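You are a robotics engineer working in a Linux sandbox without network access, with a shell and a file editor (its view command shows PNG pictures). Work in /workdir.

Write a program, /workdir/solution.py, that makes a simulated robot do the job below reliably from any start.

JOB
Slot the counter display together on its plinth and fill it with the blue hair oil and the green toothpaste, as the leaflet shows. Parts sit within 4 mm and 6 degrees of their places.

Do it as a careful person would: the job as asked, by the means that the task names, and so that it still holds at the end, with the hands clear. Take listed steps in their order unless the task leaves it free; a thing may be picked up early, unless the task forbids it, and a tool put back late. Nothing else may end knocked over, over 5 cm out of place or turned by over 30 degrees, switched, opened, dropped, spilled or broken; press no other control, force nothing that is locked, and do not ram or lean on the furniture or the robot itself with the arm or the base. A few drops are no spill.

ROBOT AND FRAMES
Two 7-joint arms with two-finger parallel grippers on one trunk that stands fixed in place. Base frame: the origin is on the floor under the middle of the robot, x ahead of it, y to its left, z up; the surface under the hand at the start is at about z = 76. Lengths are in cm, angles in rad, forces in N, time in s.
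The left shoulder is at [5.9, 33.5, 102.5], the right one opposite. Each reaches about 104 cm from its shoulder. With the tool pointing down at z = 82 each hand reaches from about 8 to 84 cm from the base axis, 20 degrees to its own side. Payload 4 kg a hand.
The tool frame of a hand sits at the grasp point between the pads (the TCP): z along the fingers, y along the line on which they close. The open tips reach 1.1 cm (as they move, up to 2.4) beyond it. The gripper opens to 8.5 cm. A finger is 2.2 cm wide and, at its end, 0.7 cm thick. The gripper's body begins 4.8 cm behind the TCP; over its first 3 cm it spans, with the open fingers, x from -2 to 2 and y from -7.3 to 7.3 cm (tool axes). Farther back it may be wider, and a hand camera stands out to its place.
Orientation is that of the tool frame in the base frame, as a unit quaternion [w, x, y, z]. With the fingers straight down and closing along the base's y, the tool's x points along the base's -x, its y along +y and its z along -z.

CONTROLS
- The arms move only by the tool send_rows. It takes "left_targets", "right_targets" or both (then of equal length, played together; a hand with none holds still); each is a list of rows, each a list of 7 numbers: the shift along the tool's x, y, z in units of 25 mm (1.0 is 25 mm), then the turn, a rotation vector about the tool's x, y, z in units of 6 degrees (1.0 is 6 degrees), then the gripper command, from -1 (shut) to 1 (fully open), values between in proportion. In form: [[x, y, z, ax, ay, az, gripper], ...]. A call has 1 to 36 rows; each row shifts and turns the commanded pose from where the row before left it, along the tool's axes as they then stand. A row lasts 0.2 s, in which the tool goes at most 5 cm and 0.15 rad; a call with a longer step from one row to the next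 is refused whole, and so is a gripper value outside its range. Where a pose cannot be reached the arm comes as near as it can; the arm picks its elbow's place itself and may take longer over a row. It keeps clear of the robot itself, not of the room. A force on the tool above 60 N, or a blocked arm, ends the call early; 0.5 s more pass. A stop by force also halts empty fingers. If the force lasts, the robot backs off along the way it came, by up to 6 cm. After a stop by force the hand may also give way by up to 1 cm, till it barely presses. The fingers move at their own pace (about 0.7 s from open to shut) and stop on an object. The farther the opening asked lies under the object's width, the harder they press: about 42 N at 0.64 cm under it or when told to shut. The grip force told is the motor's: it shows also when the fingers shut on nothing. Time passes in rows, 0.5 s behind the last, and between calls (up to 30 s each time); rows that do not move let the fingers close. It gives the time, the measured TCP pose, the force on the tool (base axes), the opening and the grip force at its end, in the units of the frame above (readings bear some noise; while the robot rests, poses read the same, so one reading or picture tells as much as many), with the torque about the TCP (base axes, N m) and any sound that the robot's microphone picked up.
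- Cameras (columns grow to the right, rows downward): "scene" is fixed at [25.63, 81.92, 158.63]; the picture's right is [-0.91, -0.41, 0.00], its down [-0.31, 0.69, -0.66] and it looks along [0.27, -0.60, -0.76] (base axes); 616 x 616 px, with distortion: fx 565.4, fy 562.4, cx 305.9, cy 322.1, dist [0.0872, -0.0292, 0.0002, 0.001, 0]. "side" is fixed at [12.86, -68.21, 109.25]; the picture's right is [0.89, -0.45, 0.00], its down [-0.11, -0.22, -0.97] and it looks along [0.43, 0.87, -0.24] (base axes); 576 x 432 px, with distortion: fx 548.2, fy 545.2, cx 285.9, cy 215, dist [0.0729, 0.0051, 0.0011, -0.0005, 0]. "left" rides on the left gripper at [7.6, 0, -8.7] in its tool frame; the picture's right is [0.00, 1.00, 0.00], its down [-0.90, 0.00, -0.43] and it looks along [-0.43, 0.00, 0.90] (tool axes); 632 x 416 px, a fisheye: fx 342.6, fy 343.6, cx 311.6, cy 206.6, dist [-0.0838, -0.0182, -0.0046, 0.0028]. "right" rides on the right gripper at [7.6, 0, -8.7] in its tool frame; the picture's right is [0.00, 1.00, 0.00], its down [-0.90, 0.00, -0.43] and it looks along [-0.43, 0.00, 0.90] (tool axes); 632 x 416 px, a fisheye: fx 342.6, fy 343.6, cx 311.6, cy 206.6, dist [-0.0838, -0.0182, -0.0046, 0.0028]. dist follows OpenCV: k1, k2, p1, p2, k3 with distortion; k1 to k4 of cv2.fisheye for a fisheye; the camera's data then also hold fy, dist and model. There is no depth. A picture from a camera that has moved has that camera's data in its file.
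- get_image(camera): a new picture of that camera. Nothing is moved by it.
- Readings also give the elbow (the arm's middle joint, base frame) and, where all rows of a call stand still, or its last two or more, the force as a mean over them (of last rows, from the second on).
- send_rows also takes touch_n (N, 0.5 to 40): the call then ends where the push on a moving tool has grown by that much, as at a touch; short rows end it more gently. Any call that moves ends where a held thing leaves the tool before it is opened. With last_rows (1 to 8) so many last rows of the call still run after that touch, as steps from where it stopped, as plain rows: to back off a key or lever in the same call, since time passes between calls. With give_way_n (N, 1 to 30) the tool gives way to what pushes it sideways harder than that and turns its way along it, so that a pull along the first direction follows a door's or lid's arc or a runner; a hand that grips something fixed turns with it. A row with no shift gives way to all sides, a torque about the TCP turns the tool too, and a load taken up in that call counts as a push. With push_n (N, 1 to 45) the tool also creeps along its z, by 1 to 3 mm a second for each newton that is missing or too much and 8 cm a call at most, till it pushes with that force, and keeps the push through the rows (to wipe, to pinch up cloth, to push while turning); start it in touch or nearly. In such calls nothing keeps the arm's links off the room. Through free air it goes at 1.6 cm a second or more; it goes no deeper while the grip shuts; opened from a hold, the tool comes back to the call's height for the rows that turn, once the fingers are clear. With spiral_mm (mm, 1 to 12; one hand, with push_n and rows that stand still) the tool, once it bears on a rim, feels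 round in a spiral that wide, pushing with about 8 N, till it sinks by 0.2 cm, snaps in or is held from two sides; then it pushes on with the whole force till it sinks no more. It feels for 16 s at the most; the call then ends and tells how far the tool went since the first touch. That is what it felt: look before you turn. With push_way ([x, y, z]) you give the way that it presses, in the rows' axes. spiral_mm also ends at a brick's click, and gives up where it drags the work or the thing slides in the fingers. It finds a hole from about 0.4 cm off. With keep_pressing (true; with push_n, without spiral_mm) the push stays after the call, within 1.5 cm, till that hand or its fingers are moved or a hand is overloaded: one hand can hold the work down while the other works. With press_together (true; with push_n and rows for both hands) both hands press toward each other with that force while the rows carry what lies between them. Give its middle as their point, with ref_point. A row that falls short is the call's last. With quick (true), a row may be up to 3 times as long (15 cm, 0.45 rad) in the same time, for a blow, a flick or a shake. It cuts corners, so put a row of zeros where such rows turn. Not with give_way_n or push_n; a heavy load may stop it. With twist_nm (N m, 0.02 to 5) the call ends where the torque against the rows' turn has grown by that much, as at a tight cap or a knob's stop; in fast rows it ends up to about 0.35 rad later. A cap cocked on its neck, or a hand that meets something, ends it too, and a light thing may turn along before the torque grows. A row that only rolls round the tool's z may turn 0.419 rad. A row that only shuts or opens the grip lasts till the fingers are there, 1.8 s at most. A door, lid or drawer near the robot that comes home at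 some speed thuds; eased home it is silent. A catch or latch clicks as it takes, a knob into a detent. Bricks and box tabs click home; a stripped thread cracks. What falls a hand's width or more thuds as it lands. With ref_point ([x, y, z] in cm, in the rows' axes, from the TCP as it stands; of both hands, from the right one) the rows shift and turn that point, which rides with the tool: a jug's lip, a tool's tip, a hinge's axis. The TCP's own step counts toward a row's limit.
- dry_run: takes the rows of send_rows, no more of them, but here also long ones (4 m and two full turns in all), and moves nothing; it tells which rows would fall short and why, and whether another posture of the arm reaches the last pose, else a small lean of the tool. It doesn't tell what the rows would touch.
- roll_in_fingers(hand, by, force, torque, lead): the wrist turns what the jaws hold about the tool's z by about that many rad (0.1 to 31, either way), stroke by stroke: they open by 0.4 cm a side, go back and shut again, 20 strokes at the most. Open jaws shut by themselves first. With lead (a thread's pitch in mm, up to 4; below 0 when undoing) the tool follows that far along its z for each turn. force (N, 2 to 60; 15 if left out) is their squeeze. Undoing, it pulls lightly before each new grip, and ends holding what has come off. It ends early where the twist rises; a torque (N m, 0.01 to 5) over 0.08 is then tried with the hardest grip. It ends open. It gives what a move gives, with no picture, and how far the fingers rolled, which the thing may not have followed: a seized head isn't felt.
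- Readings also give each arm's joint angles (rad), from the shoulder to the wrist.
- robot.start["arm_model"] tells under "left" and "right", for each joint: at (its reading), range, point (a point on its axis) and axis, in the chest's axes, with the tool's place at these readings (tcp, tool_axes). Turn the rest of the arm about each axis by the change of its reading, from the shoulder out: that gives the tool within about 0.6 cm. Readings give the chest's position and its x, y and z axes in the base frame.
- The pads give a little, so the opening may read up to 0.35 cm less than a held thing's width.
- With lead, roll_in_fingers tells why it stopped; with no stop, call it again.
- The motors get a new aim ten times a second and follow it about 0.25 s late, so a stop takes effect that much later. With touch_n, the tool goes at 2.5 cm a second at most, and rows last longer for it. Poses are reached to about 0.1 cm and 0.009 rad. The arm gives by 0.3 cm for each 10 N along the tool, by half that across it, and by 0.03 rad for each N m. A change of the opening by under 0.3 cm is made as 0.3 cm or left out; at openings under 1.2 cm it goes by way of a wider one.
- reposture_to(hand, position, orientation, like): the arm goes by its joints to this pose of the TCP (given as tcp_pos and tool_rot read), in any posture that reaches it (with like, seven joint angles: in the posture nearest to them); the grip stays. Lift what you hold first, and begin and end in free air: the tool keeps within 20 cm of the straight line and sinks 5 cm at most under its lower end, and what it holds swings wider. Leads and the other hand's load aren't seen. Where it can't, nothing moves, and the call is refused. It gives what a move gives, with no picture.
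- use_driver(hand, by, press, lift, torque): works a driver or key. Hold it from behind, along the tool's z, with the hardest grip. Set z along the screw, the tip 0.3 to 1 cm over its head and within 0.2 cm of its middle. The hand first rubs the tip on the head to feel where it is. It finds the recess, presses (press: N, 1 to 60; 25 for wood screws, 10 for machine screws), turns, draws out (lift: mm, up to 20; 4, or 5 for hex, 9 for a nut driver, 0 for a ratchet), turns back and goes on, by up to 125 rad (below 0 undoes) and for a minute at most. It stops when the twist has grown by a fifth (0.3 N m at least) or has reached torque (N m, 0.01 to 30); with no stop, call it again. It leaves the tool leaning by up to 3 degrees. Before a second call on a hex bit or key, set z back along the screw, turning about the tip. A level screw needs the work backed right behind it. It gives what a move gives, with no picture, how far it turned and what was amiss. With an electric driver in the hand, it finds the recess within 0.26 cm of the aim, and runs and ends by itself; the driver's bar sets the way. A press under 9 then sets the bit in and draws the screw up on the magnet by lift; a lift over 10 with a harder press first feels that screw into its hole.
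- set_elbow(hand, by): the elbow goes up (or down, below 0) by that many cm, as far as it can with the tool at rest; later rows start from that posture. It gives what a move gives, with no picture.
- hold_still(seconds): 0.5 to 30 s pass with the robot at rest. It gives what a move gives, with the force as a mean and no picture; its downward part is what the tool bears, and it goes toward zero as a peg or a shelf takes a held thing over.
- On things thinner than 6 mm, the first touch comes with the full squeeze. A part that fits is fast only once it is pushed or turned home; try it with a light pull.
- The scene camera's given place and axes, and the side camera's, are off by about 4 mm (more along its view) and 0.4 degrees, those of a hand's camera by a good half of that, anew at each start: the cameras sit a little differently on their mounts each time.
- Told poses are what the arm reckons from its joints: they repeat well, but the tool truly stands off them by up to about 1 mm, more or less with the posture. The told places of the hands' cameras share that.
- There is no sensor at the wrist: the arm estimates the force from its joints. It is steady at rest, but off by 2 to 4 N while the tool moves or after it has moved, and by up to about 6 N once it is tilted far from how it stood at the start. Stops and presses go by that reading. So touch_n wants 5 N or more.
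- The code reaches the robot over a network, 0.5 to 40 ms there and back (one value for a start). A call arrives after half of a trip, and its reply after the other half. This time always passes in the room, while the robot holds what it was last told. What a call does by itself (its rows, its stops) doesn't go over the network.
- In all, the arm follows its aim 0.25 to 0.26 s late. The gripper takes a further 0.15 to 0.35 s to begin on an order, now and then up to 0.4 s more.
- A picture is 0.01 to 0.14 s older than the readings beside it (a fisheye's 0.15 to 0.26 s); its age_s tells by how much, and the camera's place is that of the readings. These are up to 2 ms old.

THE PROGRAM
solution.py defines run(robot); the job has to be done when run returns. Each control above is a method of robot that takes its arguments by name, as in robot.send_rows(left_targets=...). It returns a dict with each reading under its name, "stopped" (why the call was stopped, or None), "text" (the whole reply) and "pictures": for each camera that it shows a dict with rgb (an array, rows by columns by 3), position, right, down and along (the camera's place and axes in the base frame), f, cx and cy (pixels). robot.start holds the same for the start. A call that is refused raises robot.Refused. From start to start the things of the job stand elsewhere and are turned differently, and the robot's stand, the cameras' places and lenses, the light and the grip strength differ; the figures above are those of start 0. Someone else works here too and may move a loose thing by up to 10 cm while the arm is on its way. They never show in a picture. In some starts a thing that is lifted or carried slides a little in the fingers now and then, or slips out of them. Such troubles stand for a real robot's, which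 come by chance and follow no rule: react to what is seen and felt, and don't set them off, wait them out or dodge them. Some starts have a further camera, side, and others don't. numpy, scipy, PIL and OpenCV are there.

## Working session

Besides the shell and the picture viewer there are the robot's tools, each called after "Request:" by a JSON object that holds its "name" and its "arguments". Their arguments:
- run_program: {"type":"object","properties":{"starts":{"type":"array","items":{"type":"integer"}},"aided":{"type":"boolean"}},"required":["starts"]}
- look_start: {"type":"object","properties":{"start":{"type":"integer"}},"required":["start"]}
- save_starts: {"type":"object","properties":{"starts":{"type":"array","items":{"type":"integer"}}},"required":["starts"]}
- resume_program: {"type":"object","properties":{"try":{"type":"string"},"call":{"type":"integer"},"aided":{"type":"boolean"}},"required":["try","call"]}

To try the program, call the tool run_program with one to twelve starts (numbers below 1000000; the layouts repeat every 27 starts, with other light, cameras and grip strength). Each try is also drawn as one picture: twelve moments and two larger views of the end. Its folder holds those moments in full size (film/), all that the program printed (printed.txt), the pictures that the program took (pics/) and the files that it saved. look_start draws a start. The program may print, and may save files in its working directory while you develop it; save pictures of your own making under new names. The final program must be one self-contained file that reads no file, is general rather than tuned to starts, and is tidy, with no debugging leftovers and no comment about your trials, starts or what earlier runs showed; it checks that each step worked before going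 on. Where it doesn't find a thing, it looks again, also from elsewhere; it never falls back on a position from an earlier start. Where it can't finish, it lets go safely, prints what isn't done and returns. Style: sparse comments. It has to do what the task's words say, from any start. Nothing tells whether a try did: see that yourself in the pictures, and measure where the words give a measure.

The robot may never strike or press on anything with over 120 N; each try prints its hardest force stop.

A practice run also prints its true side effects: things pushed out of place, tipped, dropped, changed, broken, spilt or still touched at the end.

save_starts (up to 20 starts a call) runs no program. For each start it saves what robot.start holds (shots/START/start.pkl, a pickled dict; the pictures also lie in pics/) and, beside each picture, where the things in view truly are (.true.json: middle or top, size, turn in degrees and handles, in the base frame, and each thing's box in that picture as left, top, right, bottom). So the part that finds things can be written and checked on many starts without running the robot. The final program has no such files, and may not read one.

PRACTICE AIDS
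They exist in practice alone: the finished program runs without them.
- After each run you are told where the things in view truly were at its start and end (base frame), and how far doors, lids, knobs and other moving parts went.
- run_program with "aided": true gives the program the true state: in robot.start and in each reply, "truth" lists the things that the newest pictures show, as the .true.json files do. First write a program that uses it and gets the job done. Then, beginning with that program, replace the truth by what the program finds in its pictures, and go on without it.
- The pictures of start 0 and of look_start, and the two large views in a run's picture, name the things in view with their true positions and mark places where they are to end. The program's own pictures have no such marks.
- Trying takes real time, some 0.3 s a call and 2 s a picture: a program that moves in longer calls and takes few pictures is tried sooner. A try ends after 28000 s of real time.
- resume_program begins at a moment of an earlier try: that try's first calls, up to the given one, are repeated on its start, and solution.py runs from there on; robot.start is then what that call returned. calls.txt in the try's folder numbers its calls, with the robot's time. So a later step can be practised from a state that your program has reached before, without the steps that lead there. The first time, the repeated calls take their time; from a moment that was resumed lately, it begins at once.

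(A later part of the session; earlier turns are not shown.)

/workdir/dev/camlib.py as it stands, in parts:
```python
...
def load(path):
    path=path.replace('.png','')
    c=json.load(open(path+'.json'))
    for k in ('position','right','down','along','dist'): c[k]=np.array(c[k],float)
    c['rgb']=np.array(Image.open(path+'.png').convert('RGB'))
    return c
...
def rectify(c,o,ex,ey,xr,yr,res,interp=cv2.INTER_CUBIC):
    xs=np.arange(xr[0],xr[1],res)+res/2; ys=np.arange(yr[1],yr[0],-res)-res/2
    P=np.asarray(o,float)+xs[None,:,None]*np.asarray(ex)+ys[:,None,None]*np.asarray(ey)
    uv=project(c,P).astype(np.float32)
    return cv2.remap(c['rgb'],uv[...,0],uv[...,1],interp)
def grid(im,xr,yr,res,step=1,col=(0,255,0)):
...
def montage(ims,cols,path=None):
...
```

```bash
cd /workdir; cat > dev/mv.py <<'E'
import numpy as np, time, pickle
from scipy.spatial.transform import Rotation as Rot
DOWN=np.diag([-1.,1,-1])
def rz(a): return Rot.from_euler('z',a,degrees=True).as_matrix()
def ry(a): return Rot.from_euler('y',a,degrees=True).as_matrix()
def tool(yaw=0,pitch=0): return rz(yaw)@ry(-pitch)@DOWN
CAM=np.array([7.6,0,-8.7])
class Bot:
    def __init__(s,robot):
        s.r=robot; s.st=robot.start; s.g={h:min(1,s.st[h+'_width']/4.25-1) for h in('left','right')}
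    def pose(s,h):
        q=s.st[h+'_tool_rot']; return np.array(s.st[h+'_tcp_pos']),Rot.from_quat([*q[1:],q[0]]).as_matrix()
    def rows(s,h,p1,R1,step=4,ang=0.14):
        p0,R0=s.pose(h); p1=np.asarray(p1,float)
        if R1 is None: R1=R0
        w=Rot.from_matrix(R0.T@R1).as_rotvec()
        n=max(1,int(np.ceil(max(np.linalg.norm(p1-p0)/step,np.linalg.norm(w)/ang))))
        out=[];R=R0
        for i in range(n):
            out.append([*map(float,R.T@(p1-p0)/n/2.5),*map(float,np.degrees(w/n)/6),s.g[h]])
            R=R@Rot.from_rotvec(w/n).as_matrix()
        return out
    def move(s,h,p,R=None,step=4,**k):
        rows=s.rows(h,p,R,step)
        for i in range(0,len(rows),36):
            s.st=s.r.send_rows(**{h+'_targets':rows[i:i+36]},**k)
            if s.st['stopped']: print('STOP',s.st['stopped']); break
        a,b=s.pose(h)
        print('move',h,np.round(p,2),'err',np.round(a-p,2), None if R is None else np.round(Rot.from_matrix(b.T@R).as_rotvec(degrees=True),2),s.st[h+'_force'],s.st[h+'_joint angles'],s.st['clock'])
        return s.st
    def grip(s,h,w):
        s.g[h]=float(np.clip(w/4.25-1,-1,1))
        s.st=s.r.send_rows(**{h+'_targets':[[0,0,0,0,0,0,s.g[h]]]})
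        print('grip',w,s.st[h+'_width'],s.st[h+'_grasp_force'])
    def cam(s,h,c,yaw,pitch):
        R=tool(yaw,pitch); s.move(h,np.array(c)-R@CAM,R)
        return s.r.get_image(camera=h)
E
cat dev/mv.py - > solution.py <<'E'
def run(robot):
    b=Bot(robot)
    print([x for x in dir(robot) if not x.startswith('_')])
    t=time.time();r=b.cam('left',[50,42,108],3,30); print(time.time()-t)
    print(b.st['text'], list(b.st['pictures'])); print(r['text'], list(r), list(r['pictures']))
    for y in (54,42,30):
        b.cam('left',[62,y,109],3,25)
    for y in (30,42,54):
        b.cam('left',[58,y,103],3,20)
    b.cam('left',[58,28,103],3,20)
    b.cam('left',[56,27,93],3,22)
    b.cam('left',[44,18,105],0,-10)
    b.cam('left',[50,20,98],78,30)
    b.cam('left',[49,21,90],78,45)
    b.cam('left',[50,20,110],78,0)
    b.cam('left',[20,48,110],0,0)
    b.cam('left',[18,49,92],-6,30)
    b.cam('left',[20,48,110],0,0)
    b.cam('right',[42,-12,98],8,-15)
    b.cam('right',[28,-14,88],8,30)
    b.cam('right',[44,-9,94],-11,30)
    b.cam('right',[58,-11,105],-11,-10)
    b.cam('right',[58,-11,110],0,0)
    for w in (6,4,3,2,1,0):
        b.grip('right',w); robot.get_image(camera='right')
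E
```

```text
(no output)
```

Request:
{"name": "run_program", "arguments": {"starts": [0], "aided": true}}

```text
start 0: the program ran to its end; ended at 44 s after 54 calls; force stops 0; side effects: none; picture: runs/004_start0/film.png
truly, at the start (base frame, cm): display plinth middle [48.3, 18.1, 77.1], turned 161.0 degrees; blue side panel middle [54.1, 48.0, 84.8], turned -102.0 degrees; blue side panel middle [52.4, 40.2, 84.8], turned -102.0 degrees; red shelf middle [41.9, -12.6, 77.8], turned -82.0 degrees; yellow shelf middle [49.4, -11.5, 77.8], turned -82.0 degrees; header card middle [36.5, 47.8, 80.2], turned -96.0 degrees; blue hair oil bottle middle [62.2, -2.2, 81.8], turned -101.0 degrees; green toothpaste carton middle [68.1, -3.4, 82.1], turned -101.0 degrees; blue hair oil bottle middle [61.3, -6.9, 81.8], turned -101.0 degrees; green toothpaste carton middle [67.2, -8.1, 82.1], turned -101.0 degrees; blue hair oil bottle middle [60.4, -11.6, 81.8], turned -101.0 degrees; green toothpaste carton middle [66.3, -12.8, 82.1], turned -101.0 degrees; blue hair oil bottle middle [59.4, -16.3, 81.8], turned -101.0 degrees; green toothpaste carton middle [65.3, -17.5, 82.1], turned -101.0 degrees; blue hair oil bottle middle [58.5, -21.0, 81.8], turned -101.0 degrees; green toothpaste carton middle [64.4, -22.2, 82.1], turned -101.0 degrees
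truly, at the end (base frame, cm): display plinth middle [48.3, 18.1, 77.1], turned 161.0 degrees; blue side panel middle [54.1, 48.0, 84.8], turned -102.0 degrees; blue side panel middle [52.4, 40.2, 84.8], turned -102.0 degrees; red shelf middle [41.9, -12.6, 77.8], turned -82.0 degrees; yellow shelf middle [49.4, -11.5, 77.8], turned -82.0 degrees; header card middle [36.5, 47.8, 80.2], turned -96.0 degrees; blue hair oil bottle middle [62.2, -2.2, 81.8], turned -101.0 degrees; green toothpaste carton middle [68.1, -3.4, 82.1], turned -101.0 degrees; blue hair oil bottle middle [61.3, -6.9, 81.8], turned -101.0 degrees; green toothpaste carton middle [67.2, -8.1, 82.1], turned -101.0 degrees; blue hair oil bottle middle [60.4, -11.6, 81.8], turned -101.0 degrees; green toothpaste carton middle [66.3, -12.8, 82.1], turned -101.0 degrees; blue hair oil bottle middle [59.4, -16.3, 81.8], turned -101.0 degrees; green toothpaste carton middle [65.3, -17.5, 82.1], turned -101.0 degrees; blue hair oil bottle middle [58.5, -21.0, 81.8], turned -101.0 degrees; green toothpaste carton middle [64.4, -22.2, 82.1], turned -101.0 degrees
-0.911, 1.374, 0.791, 1.021, 2.508] 7.8
move left [68.1  42.53 97.42] err [ 0.1  -0.06  0.09] [-0.2  -0.31 -0.17] [-0.3, 0.7, -0.5] [-0.658, 0.771, -0.955, 1.323, 0.747, 1.033, 2.761] 8.9
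move left [68.1  54.53 97.42] err [-0.12  0.05 -0.03] [ 0.16  0.17 -0.  ] [1.1, 0.5, 1.6] [-0.834, 0.845, -0.977, 1.204, 0.726, 1.068, 3.007] 10.3
move left [68.1  28.53 97.42] err [ 0.18 -0.11  0.07] [-0.01 -0.19  0.26] [0.6, 2.1, 0.5] [-0.368, 0.735, -0.888, 1.346, 0.784, 1.04, 2.473] 12.5
move left [66.29 27.54 87.78] err [-0.02  0.05 -0.04] [-0.16  0.26 -0.17] [1.3, 1.4, -0.6] [-0.326, 0.768, -0.75, 1.616, 0.958, 0.723, 2.236] 13.6
move left [49.97 18.   95.11] err [ 0.03 -0.08  0.08] [0.22 0.02 0.13] [1.9, 0.9, 0.4] [-0.206, 0.768, -0.969, 1.377, 0.511, 1.449, 2.381] 15.4
move left [52.27 30.69 94.27] err [-0.02 -0.01 -0.09] [ 0.12 -0.43  0.21] [-0.3, 0.3, -1.0] [0.096, 0.559, -0.429, 1.655, 0.766, 1.251, 0.935] 18.2
move left [51.4  32.27 89.22] err [-0.01  0.06  0.07] [-0.29  0.43 -0.29] [1.4, 1.1, 0.0] [0.297, 0.705, -0.304, 1.768, 0.99, 1.278, 0.625] 19.3
move left [ 51.58  27.43 101.3 ] err [-0.01  0.01 -0.04] [-0.02 -0.16  0.23] [-0.7, -0.7, -0.2] [-0.283, 0.459, -0.618, 1.466, 0.267, 1.302, 1.419] 21.0
move left [ 27.6  48.  101.3] err [0.05 0.11 0.1 ] [ 0.11  0.23 -0.23] [2.0, 2.6, -0.3] [-1.81, 0.716, -1.976, 2.007, 0.651, 1.484, 2.805] 23.6
move left [28.87 47.86 88.27] err [-0.12 -0.04  1.07] [ 0.03 -3.24  0.93] [-0.6, 0.1, 1.1] [-2.19, 0.684, -1.66, 2.529, 0.951, 0.459, 3.047] 26.4
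move left [ 27.6  48.  101.3] err [-0.07  0.03  0.01] [-0.11  0.8   0.  ] [-0.2, 0.7, -1.5] [-1.979, 0.524, -1.89, 2.016, 0.51, 1.323, 3.056] 27.9
move right [ 47.04 -11.29  87.63] err [ 0.01  0.01 -0.08] [0.1  0.03 0.23] [-2.2, -1.1, 1.3] [-0.014, 0.892, -0.874, 1.403, 0.51, 1.358, 2.395] 29.9
move right [ 38.83 -12.48  84.27] err [-0.04 -0.02  0.12] [-0.26 -0.16 -0.1 ] [0.0, 0.9, -1.1] [0.522, 0.429, -0.368, 2.438, 1.822, 0.492, 0.702] 32.6
move right [ 54.73 -11.09  90.27] err [0.1  0.06 0.  ] [ 0.17 -0.22 -0.09] [-1.1, 1.8, -0.4] [0.363, 0.527, -0.38, 1.864, 1.028, 0.682, 1.489] 34.1
move right [ 63.86 -12.14  95.11] err [-0.05  0.04  0.05] [-0.    0.43  0.06] [-1.0, -0.4, 0.0] [0.126, 1.04, -0.723, 0.618, 0.497, 1.735, 2.421] 36.1
move right [ 65.6 -11.  101.3] err [ 0.07 -0.08 -0.02] [-0.23 -0.23  0.11] [-0.4, -0.8, -0.2] [0.176, 0.953, -0.719, 0.581, 0.576, 1.724, 2.592] 37.1
grip 6 6.04 0.1
grip 4 4.03 0.0
grip 3 3.04 0.0
grip 2 2.05 0.1
grip 1 1.03 0.1
grip 0 0.0 31.6
```

```bash
cd /workdir; ls runs/004_start0 runs/004_start0/pics; head -c 5000 runs/004_start0/printed.txt; head -5 runs/004_start0/calls.txt | cut -c1-300
```

```text
runs/004_start0:
calls.txt
film
film.png
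pics
printed.txt
solution.py

runs/004_start0/pics:
000_left.json
000_left.png
000_right.json
000_right.png
000_scene.json
000_scene.png
000_side.json
000_side.png
002_left.json
002_left.png
004_left.json
004_left.png
007_left.json
007_left.png
009_left.json
009_left.png
011_left.json
011_left.png
013_left.json
013_left.png
016_left.json
016_left.png
018_left.json
018_left.png
020_left.json
020_left.png
023_left.json
023_left.png
025_left.json
025_left.png
027_left.json
027_left.png
030_left.json
030_left.png
032_left.json
032_left.png
035_left.json
035_left.png
037_left.json
037_left.png
039_right.json
039_right.png
042_right.json
042_right.png
044_right.json
044_right.png
046_right.json
046_right.png
048_right.json
048_right.png
051_right.json
051_right.png
053_right.json
053_right.png
055_right.json
055_right.png
057_right.json
057_right.png
059_right.json
059_right.png
062_right.json
062_right.png
['Refused', 'start']
move left [ 60.92  42.57 104.27] err [ 0.08 -0.09  0.06] [-0.32  0.01  0.05] [0.9, 1.4, -0.3] [-0.867, 0.415, -0.916, 1.66, 0.471, 0.726, 2.892] 2.4
2.6999568939208984
clock: 2.4
left_tcp_pos: [61.0, 42.48, 104.33]
left_tool_rot: [0.259, -0.025, 0.966, 0.004]
left_force: [0.9, 1.4, -0.3]
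left_wrist_torque: [-0.38, 0.04, -0.1]
left_width: 8.51
left_grasp_force: 0.1
left_joint angles: [-0.867, 0.415, -0.916, 1.66, 0.471, 0.726, 2.892]
left_elbow: [16.1, 46.09, 141.19]
right_tcp_pos: [41.19, -20.48, 111.23]
right_tool_rot: [0.001, 0.001, 1.0, 0.0]
right_force: [-0.3, -0.2, 0.4]
right_wrist_torque: [0.05, -0.07, 0.01]
right_width: 8.51
right_grasp_force: 0.0
right_joint angles: [-0.475, 0.286, -1.091, 1.468, 0.255, 1.538, 2.532]
right_elbow: [15.71, -39.02, 143.01]
left joints allow a turn about the tool's z of: [0.698, -6.283]
chest position: [-0.01, -0.02, 102.46]
chest axes: [[1.0, 0.0, 0.0], [0.0, 1.0, 0.0001], [0.0, -0.0001, 1.0]] []
taken ['stopped', 'text', 'taken', 'truth', 'pictures'] ['left']
move left [ 72.55  54.55 104.33] err [-0.03  0.03  0.03] [ 0.02 -0.04 -0.07] [0.3, 1.8, 0.0] [-0.756, 0.848, -1.007, 0.972, 0.721, 1.18, 3.065] 3.9
move left [ 72.55  42.55 104.33] err [-0.02  0.12 -0.01] [0.52 0.08 0.05] [0.3, -0.5, -0.6] [-0.597, 0.754, -0.955, 1.133, 0.74, 1.107, 2.812] 5.2
move left [ 72.55  30.55 104.33] err [ 0.01 -0.14  0.02] [-0.27  0.17  0.23] [1.5, 0.9, -0.4] [-0.38, 0.73, -0.932, 1.162, 0.792, 1.119, 2.578] 6.7
move left [68.1  30.53 97.42] err [-0.09  0.17 -0.04] [-0.    0.06 -0.32] [0.2, 1.5, 0.8] [-0.429, 0.731, -0.911, 1.374, 0.791, 1.021, 2.508] 7.8
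move left [68.1  42.53 97.42] err [ 0.1  -0.06  0.09] [-0.2  -0.31 -0.17] [-0.3, 0.7, -0.5] [-0.658, 0.771, -0.955, 1.323, 0.747, 1.033, 2.761] 8.9
move left [68.1  54.53 97.42] err [-0.12  0.05 -0.03] [ 0.16  0.17 -0.  ] [1.1, 0.5, 1.6] [-0.834, 0.845, -0.977, 1.204, 0.726, 1.068, 3.007] 10.3
move left [68.1  28.53 97.42] err [ 0.18 -0.11  0.07] [-0.01 -0.19  0.26] [0.6, 2.1, 0.5] [-0.368, 0.735, -0.888, 1.346, 0.784, 1.04, 2.473] 12.5
move left [66.29 27.54 87.78] err [-0.02  0.05 -0.04] [-0.16  0.26 -0.17] [1.3, 1.4, -0.6] [-0.326, 0.768, -0.75, 1.616, 0.958, 0.723, 2.236] 13.6
move left [49.97 18.   95.11] err [ 0.03 -0.08  0.08] [0.22 0.02 0.13] [1.9, 0.9, 0.4] [-0.206, 0.768, -0.969, 1.377, 0.511, 1.449, 2.381] 15.4
move left [52.27 30.69 94.27] err [-0.02 -0.01 -0.09] [ 0.12 -0.43  0.21] [-0.3, 0.3, -1.0] [0.096, 0.559, -0.429, 1.655, 0.766, 1.251, 0.935] 18.2
move left [51.4  32.27 89.22] err [-0.01  0.06  0.07] [-0.29  0.43 -0.29] [1.4, 1.1, 0.0] [0.297, 0.705, -0.304, 1.768, 0.99, 1.278, 0.625] 19.3
move left [ 51.58  27.43 101.3 ] err [-0.01  0.01 -0.04] [-0.02 -0.16  0.23] [-0.7, -0.7, -0.2] [-0.283, 0.459, -0.618, 1.466, 0.267, 1.302, 1.419] 21.0
move left [ 27.6  48.  101.3] err [0.05 0.11 0.1 ] [ 0.11  0.23 -0.23] [2.0, 2.6, -0.3] [-1.81, 0.716, -1.976, 2.007, 0.651, 1.484, 2.805] 23.6
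move left [28.87 47.86 88.27] err [-0.12 -0.04  1.07] [ 0.03 -3.24  0.93] [-0.6, 0.1, 1.1] [-2.19, 0.684, -1.66, 2.529, 0.951, 0.459, 3.047] 26.4
move left [ 27.6  48.  101.3] err [-0.07  0.03  0.01] [-0.11  0.8   0.  ] [-0.2, 0.7, -1.5] [-1.979, 0.524, -1.89, 2.016, 0.51, 1.323, 3.056] 27.9
move right [ 47.04 -11.29  87.63] err [ 0.01  0.01 -0.08] [0.1  0.03 0.23] [-2.2, -1.1, 1.3] [-0.014, 0.892, -0.874, 1.403, 0.51, 1.358, 2.395] 29.9
move right [ 38.83 -12.48  84.27] err [-0.04 -0.02  0.12] [-0.26 -0.16 -0.1 ] [0.0, 0.9, -1.1] [0.522, 0.429, -0.368, 2.438, 1.822, 0.492, 0.702] 32.6
move right [ 54.73 -11.09  90.27] err [0.1  0.06 0.  ] [ 0.17 -0.22 -0.09] [-1.1, 1.8, -0.4] [0.363, 0.527, -0.38, 1.864, 1.028, 0.682, 1.489] 34.1
move right [ 63.86 -12.14  95.11] err [-0.05  0.04  0.05] [-0.    0.43  0.06] [-1.0, -0.4, 0.0] [0.126, 1.04, -0.723, 0.618, 0.497, 1.735, 2.421] 36.1
move right [ 65.6 -11.  101.3] err [ 0.07 -0.08 -0.02] [-0.23 -0.23  0.11] [-0.4, -0.8, -0.2] [0.176, 0.953, -0.719, 0.581, 0.576, 1.724, 2.592] 37.1
grip 6 6.04 0.1
grip 4 4.03 0.0
grip 3 3.04 0.0
grip 2 2.05 0.1
grip 1 1.03 0.1
grip 0 0.0 31.6
1 2.4 s send_rows
2 2.4 s get_image
3 3.9 s send_rows
4 3.9 s get_image
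5 5.2 s send_rows
```

View /workdir/runs/004_start0/film.png

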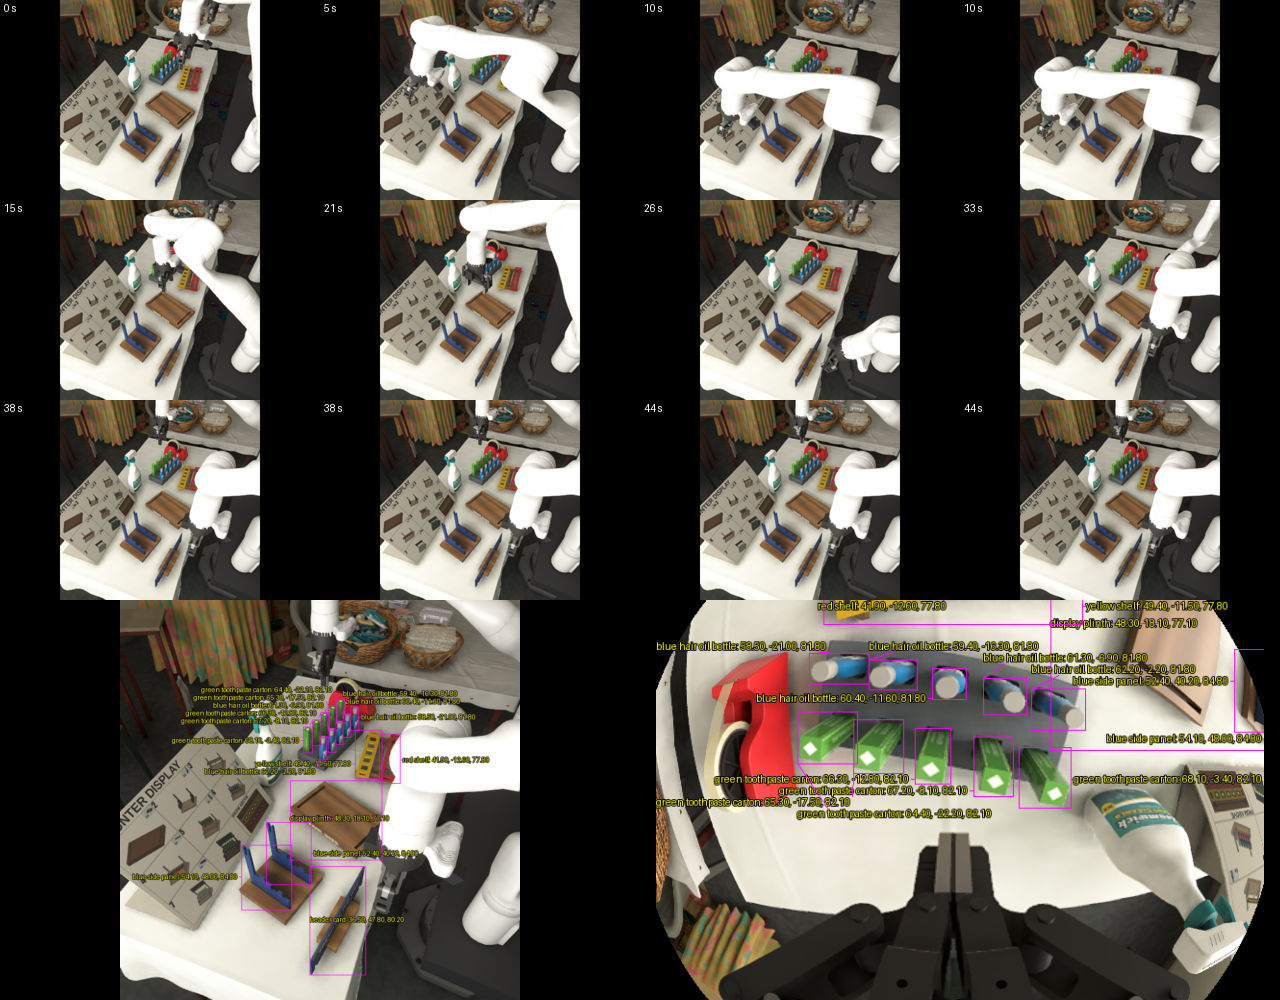

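```bash
cd /workdir; cat > /tmp/a.py <<'E'
import sys; sys.path.insert(0,'/workdir/dev')
from camlib import *
L=lambda n:load(f'runs/004_start0/pics/{n}')
montage([cv2.resize(L(n+'_left')['rgb'][::-1,::-1],None,fx=1.5,fy=1.5,interpolation=cv2.INTER_CUBIC) for n in ('002','004','007','009','011','013','016','020')],2,'pics/a.png')
E
python3 /tmp/a.py
```

```text
(no output)
```

View /workdir/pics/a.png

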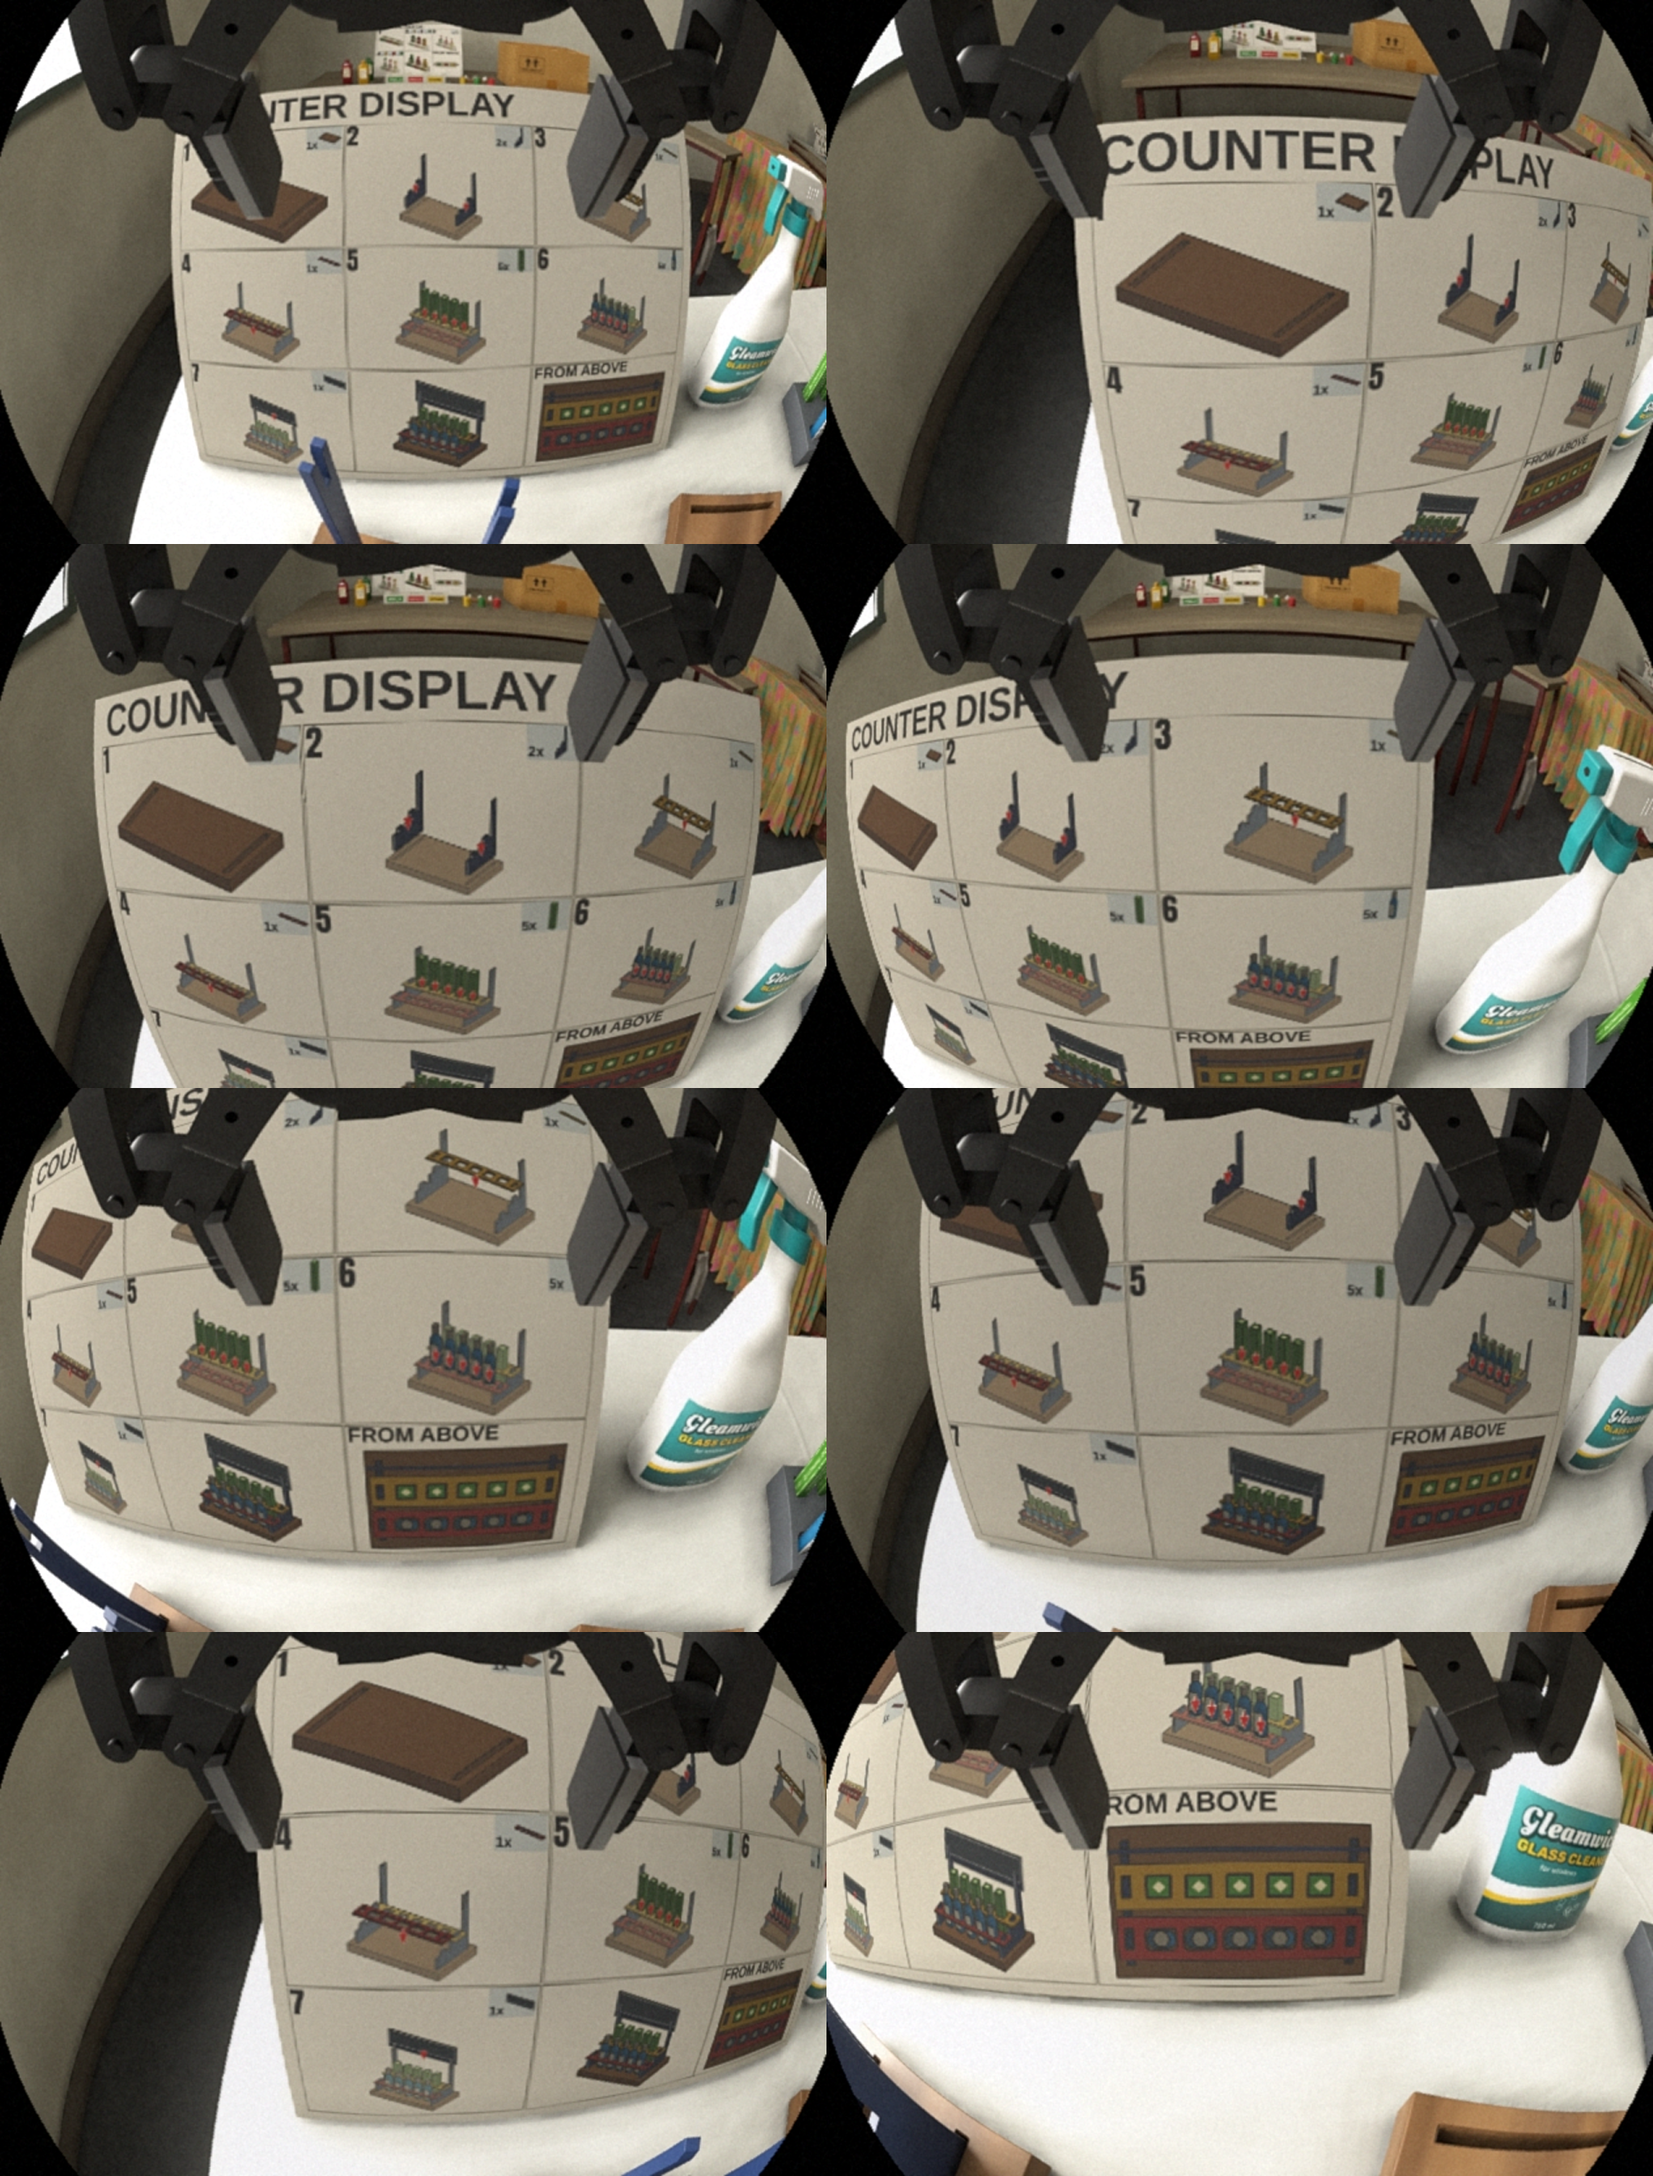

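```bash
cd /workdir; cat > /tmp/a.py <<'E'
import sys; sys.path.insert(0,'/workdir/dev')
from camlib import *
L=lambda n:load(f'runs/004_start0/pics/{n}')
montage([L(n)['rgb'][::-1,::-1] for n in ('023_left','025_left','027_left','030_left','032_left','035_left','039_right','042_right','044_right','046_right','053_right','059_right')],3,'pics/a.png')
E
python3 /tmp/a.py
```

```text
(no output)
```

View /workdir/pics/a.png

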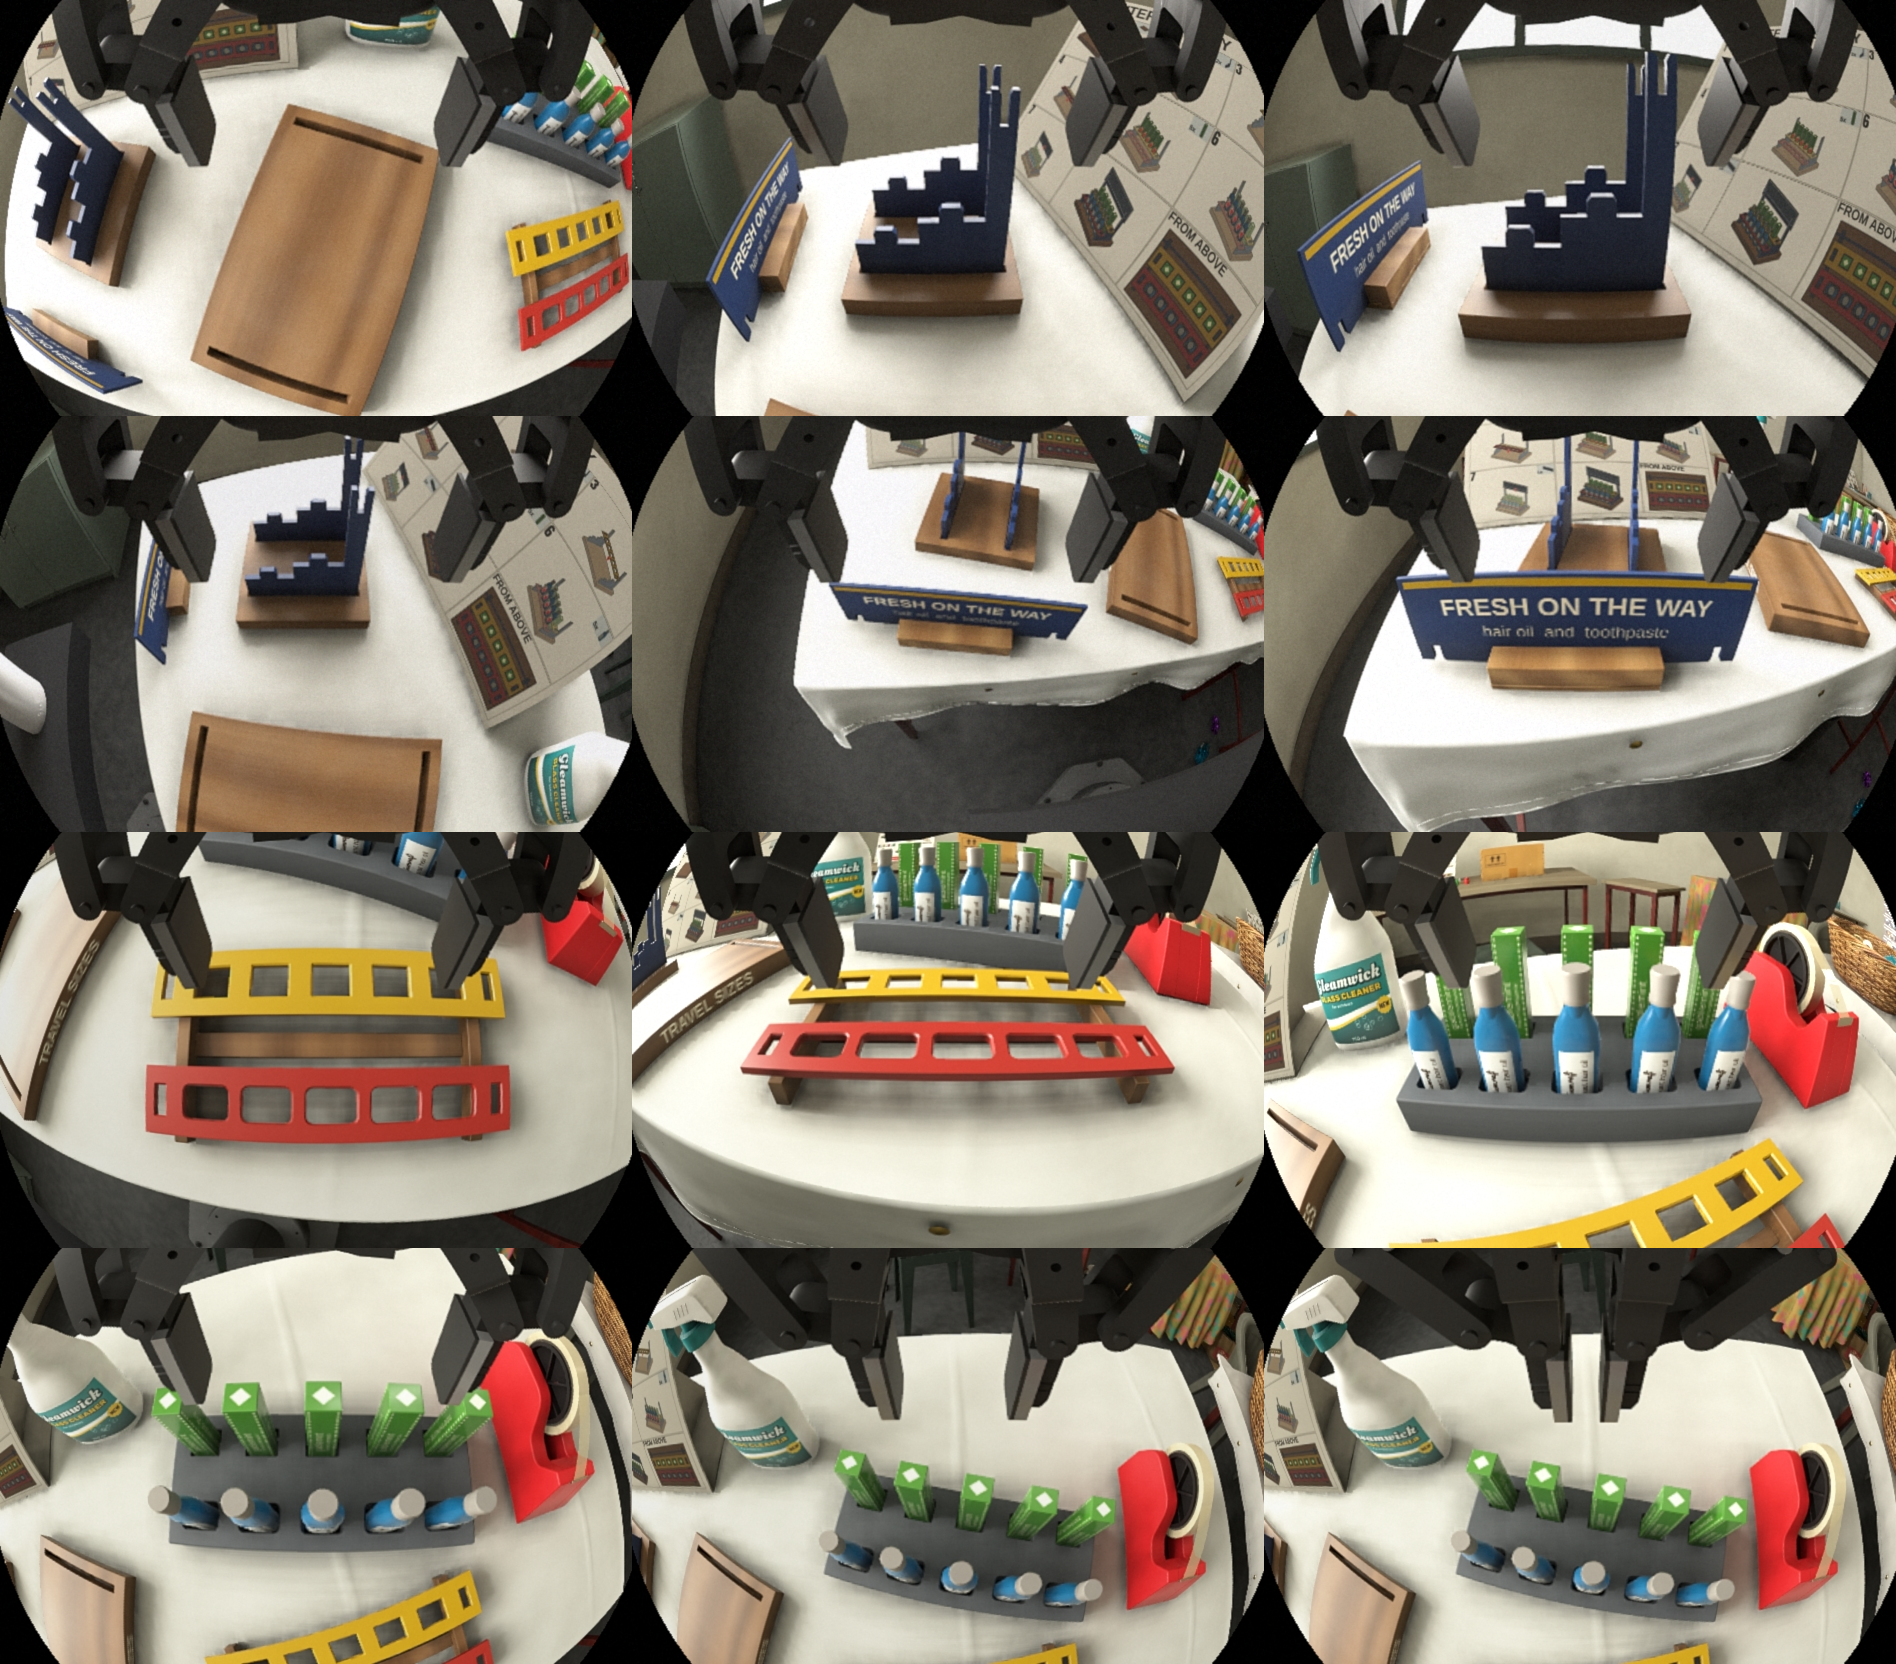

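```bash
cd /workdir; cat > /tmp/a.py <<'E'
import sys; sys.path.insert(0,'/workdir/dev')
from camlib import *
L=lambda n:load(f'runs/004_start0/pics/{n}')
def ax(a): a=np.radians(a); return np.array([np.cos(a),np.sin(a),0]),np.array([-np.sin(a),np.cos(a),0])
Z=np.array([0,0,1.])
def R(n,o,ex,ey,xr,yr,res): return grid(rectify(L(n),o,ex,ey,xr,yr,res),xr,yr,res)
ex,ey=ax(-102)
a=R('027_left',np.array([52.4,40.2,76.6])+0.3*ex,ey,Z,(-9,9),(-1,18),0.022)
ex,ey=ax(161)
b=R('023_left',[48.3,18.1,78.2],ex,ey,(-14,14),(-9,9),0.03)
ex,ey=ax(-96)
c=R('035_left',np.array([36.5,47.8,76.5])-0.2*ey,ex,Z,(-14,14),(-1,9),0.03)
montage([a,np.vstack([b,c])],2,'pics/a.png')
ex,ey=ax(-82)
d=R('039_right',[41.9,-12.6,78.1],ex,ey,(-13,13),(-4,11),0.016)
montage([d],1,'pics/b.png')
E
python3 /tmp/a.py
```

```text
(no output)
```

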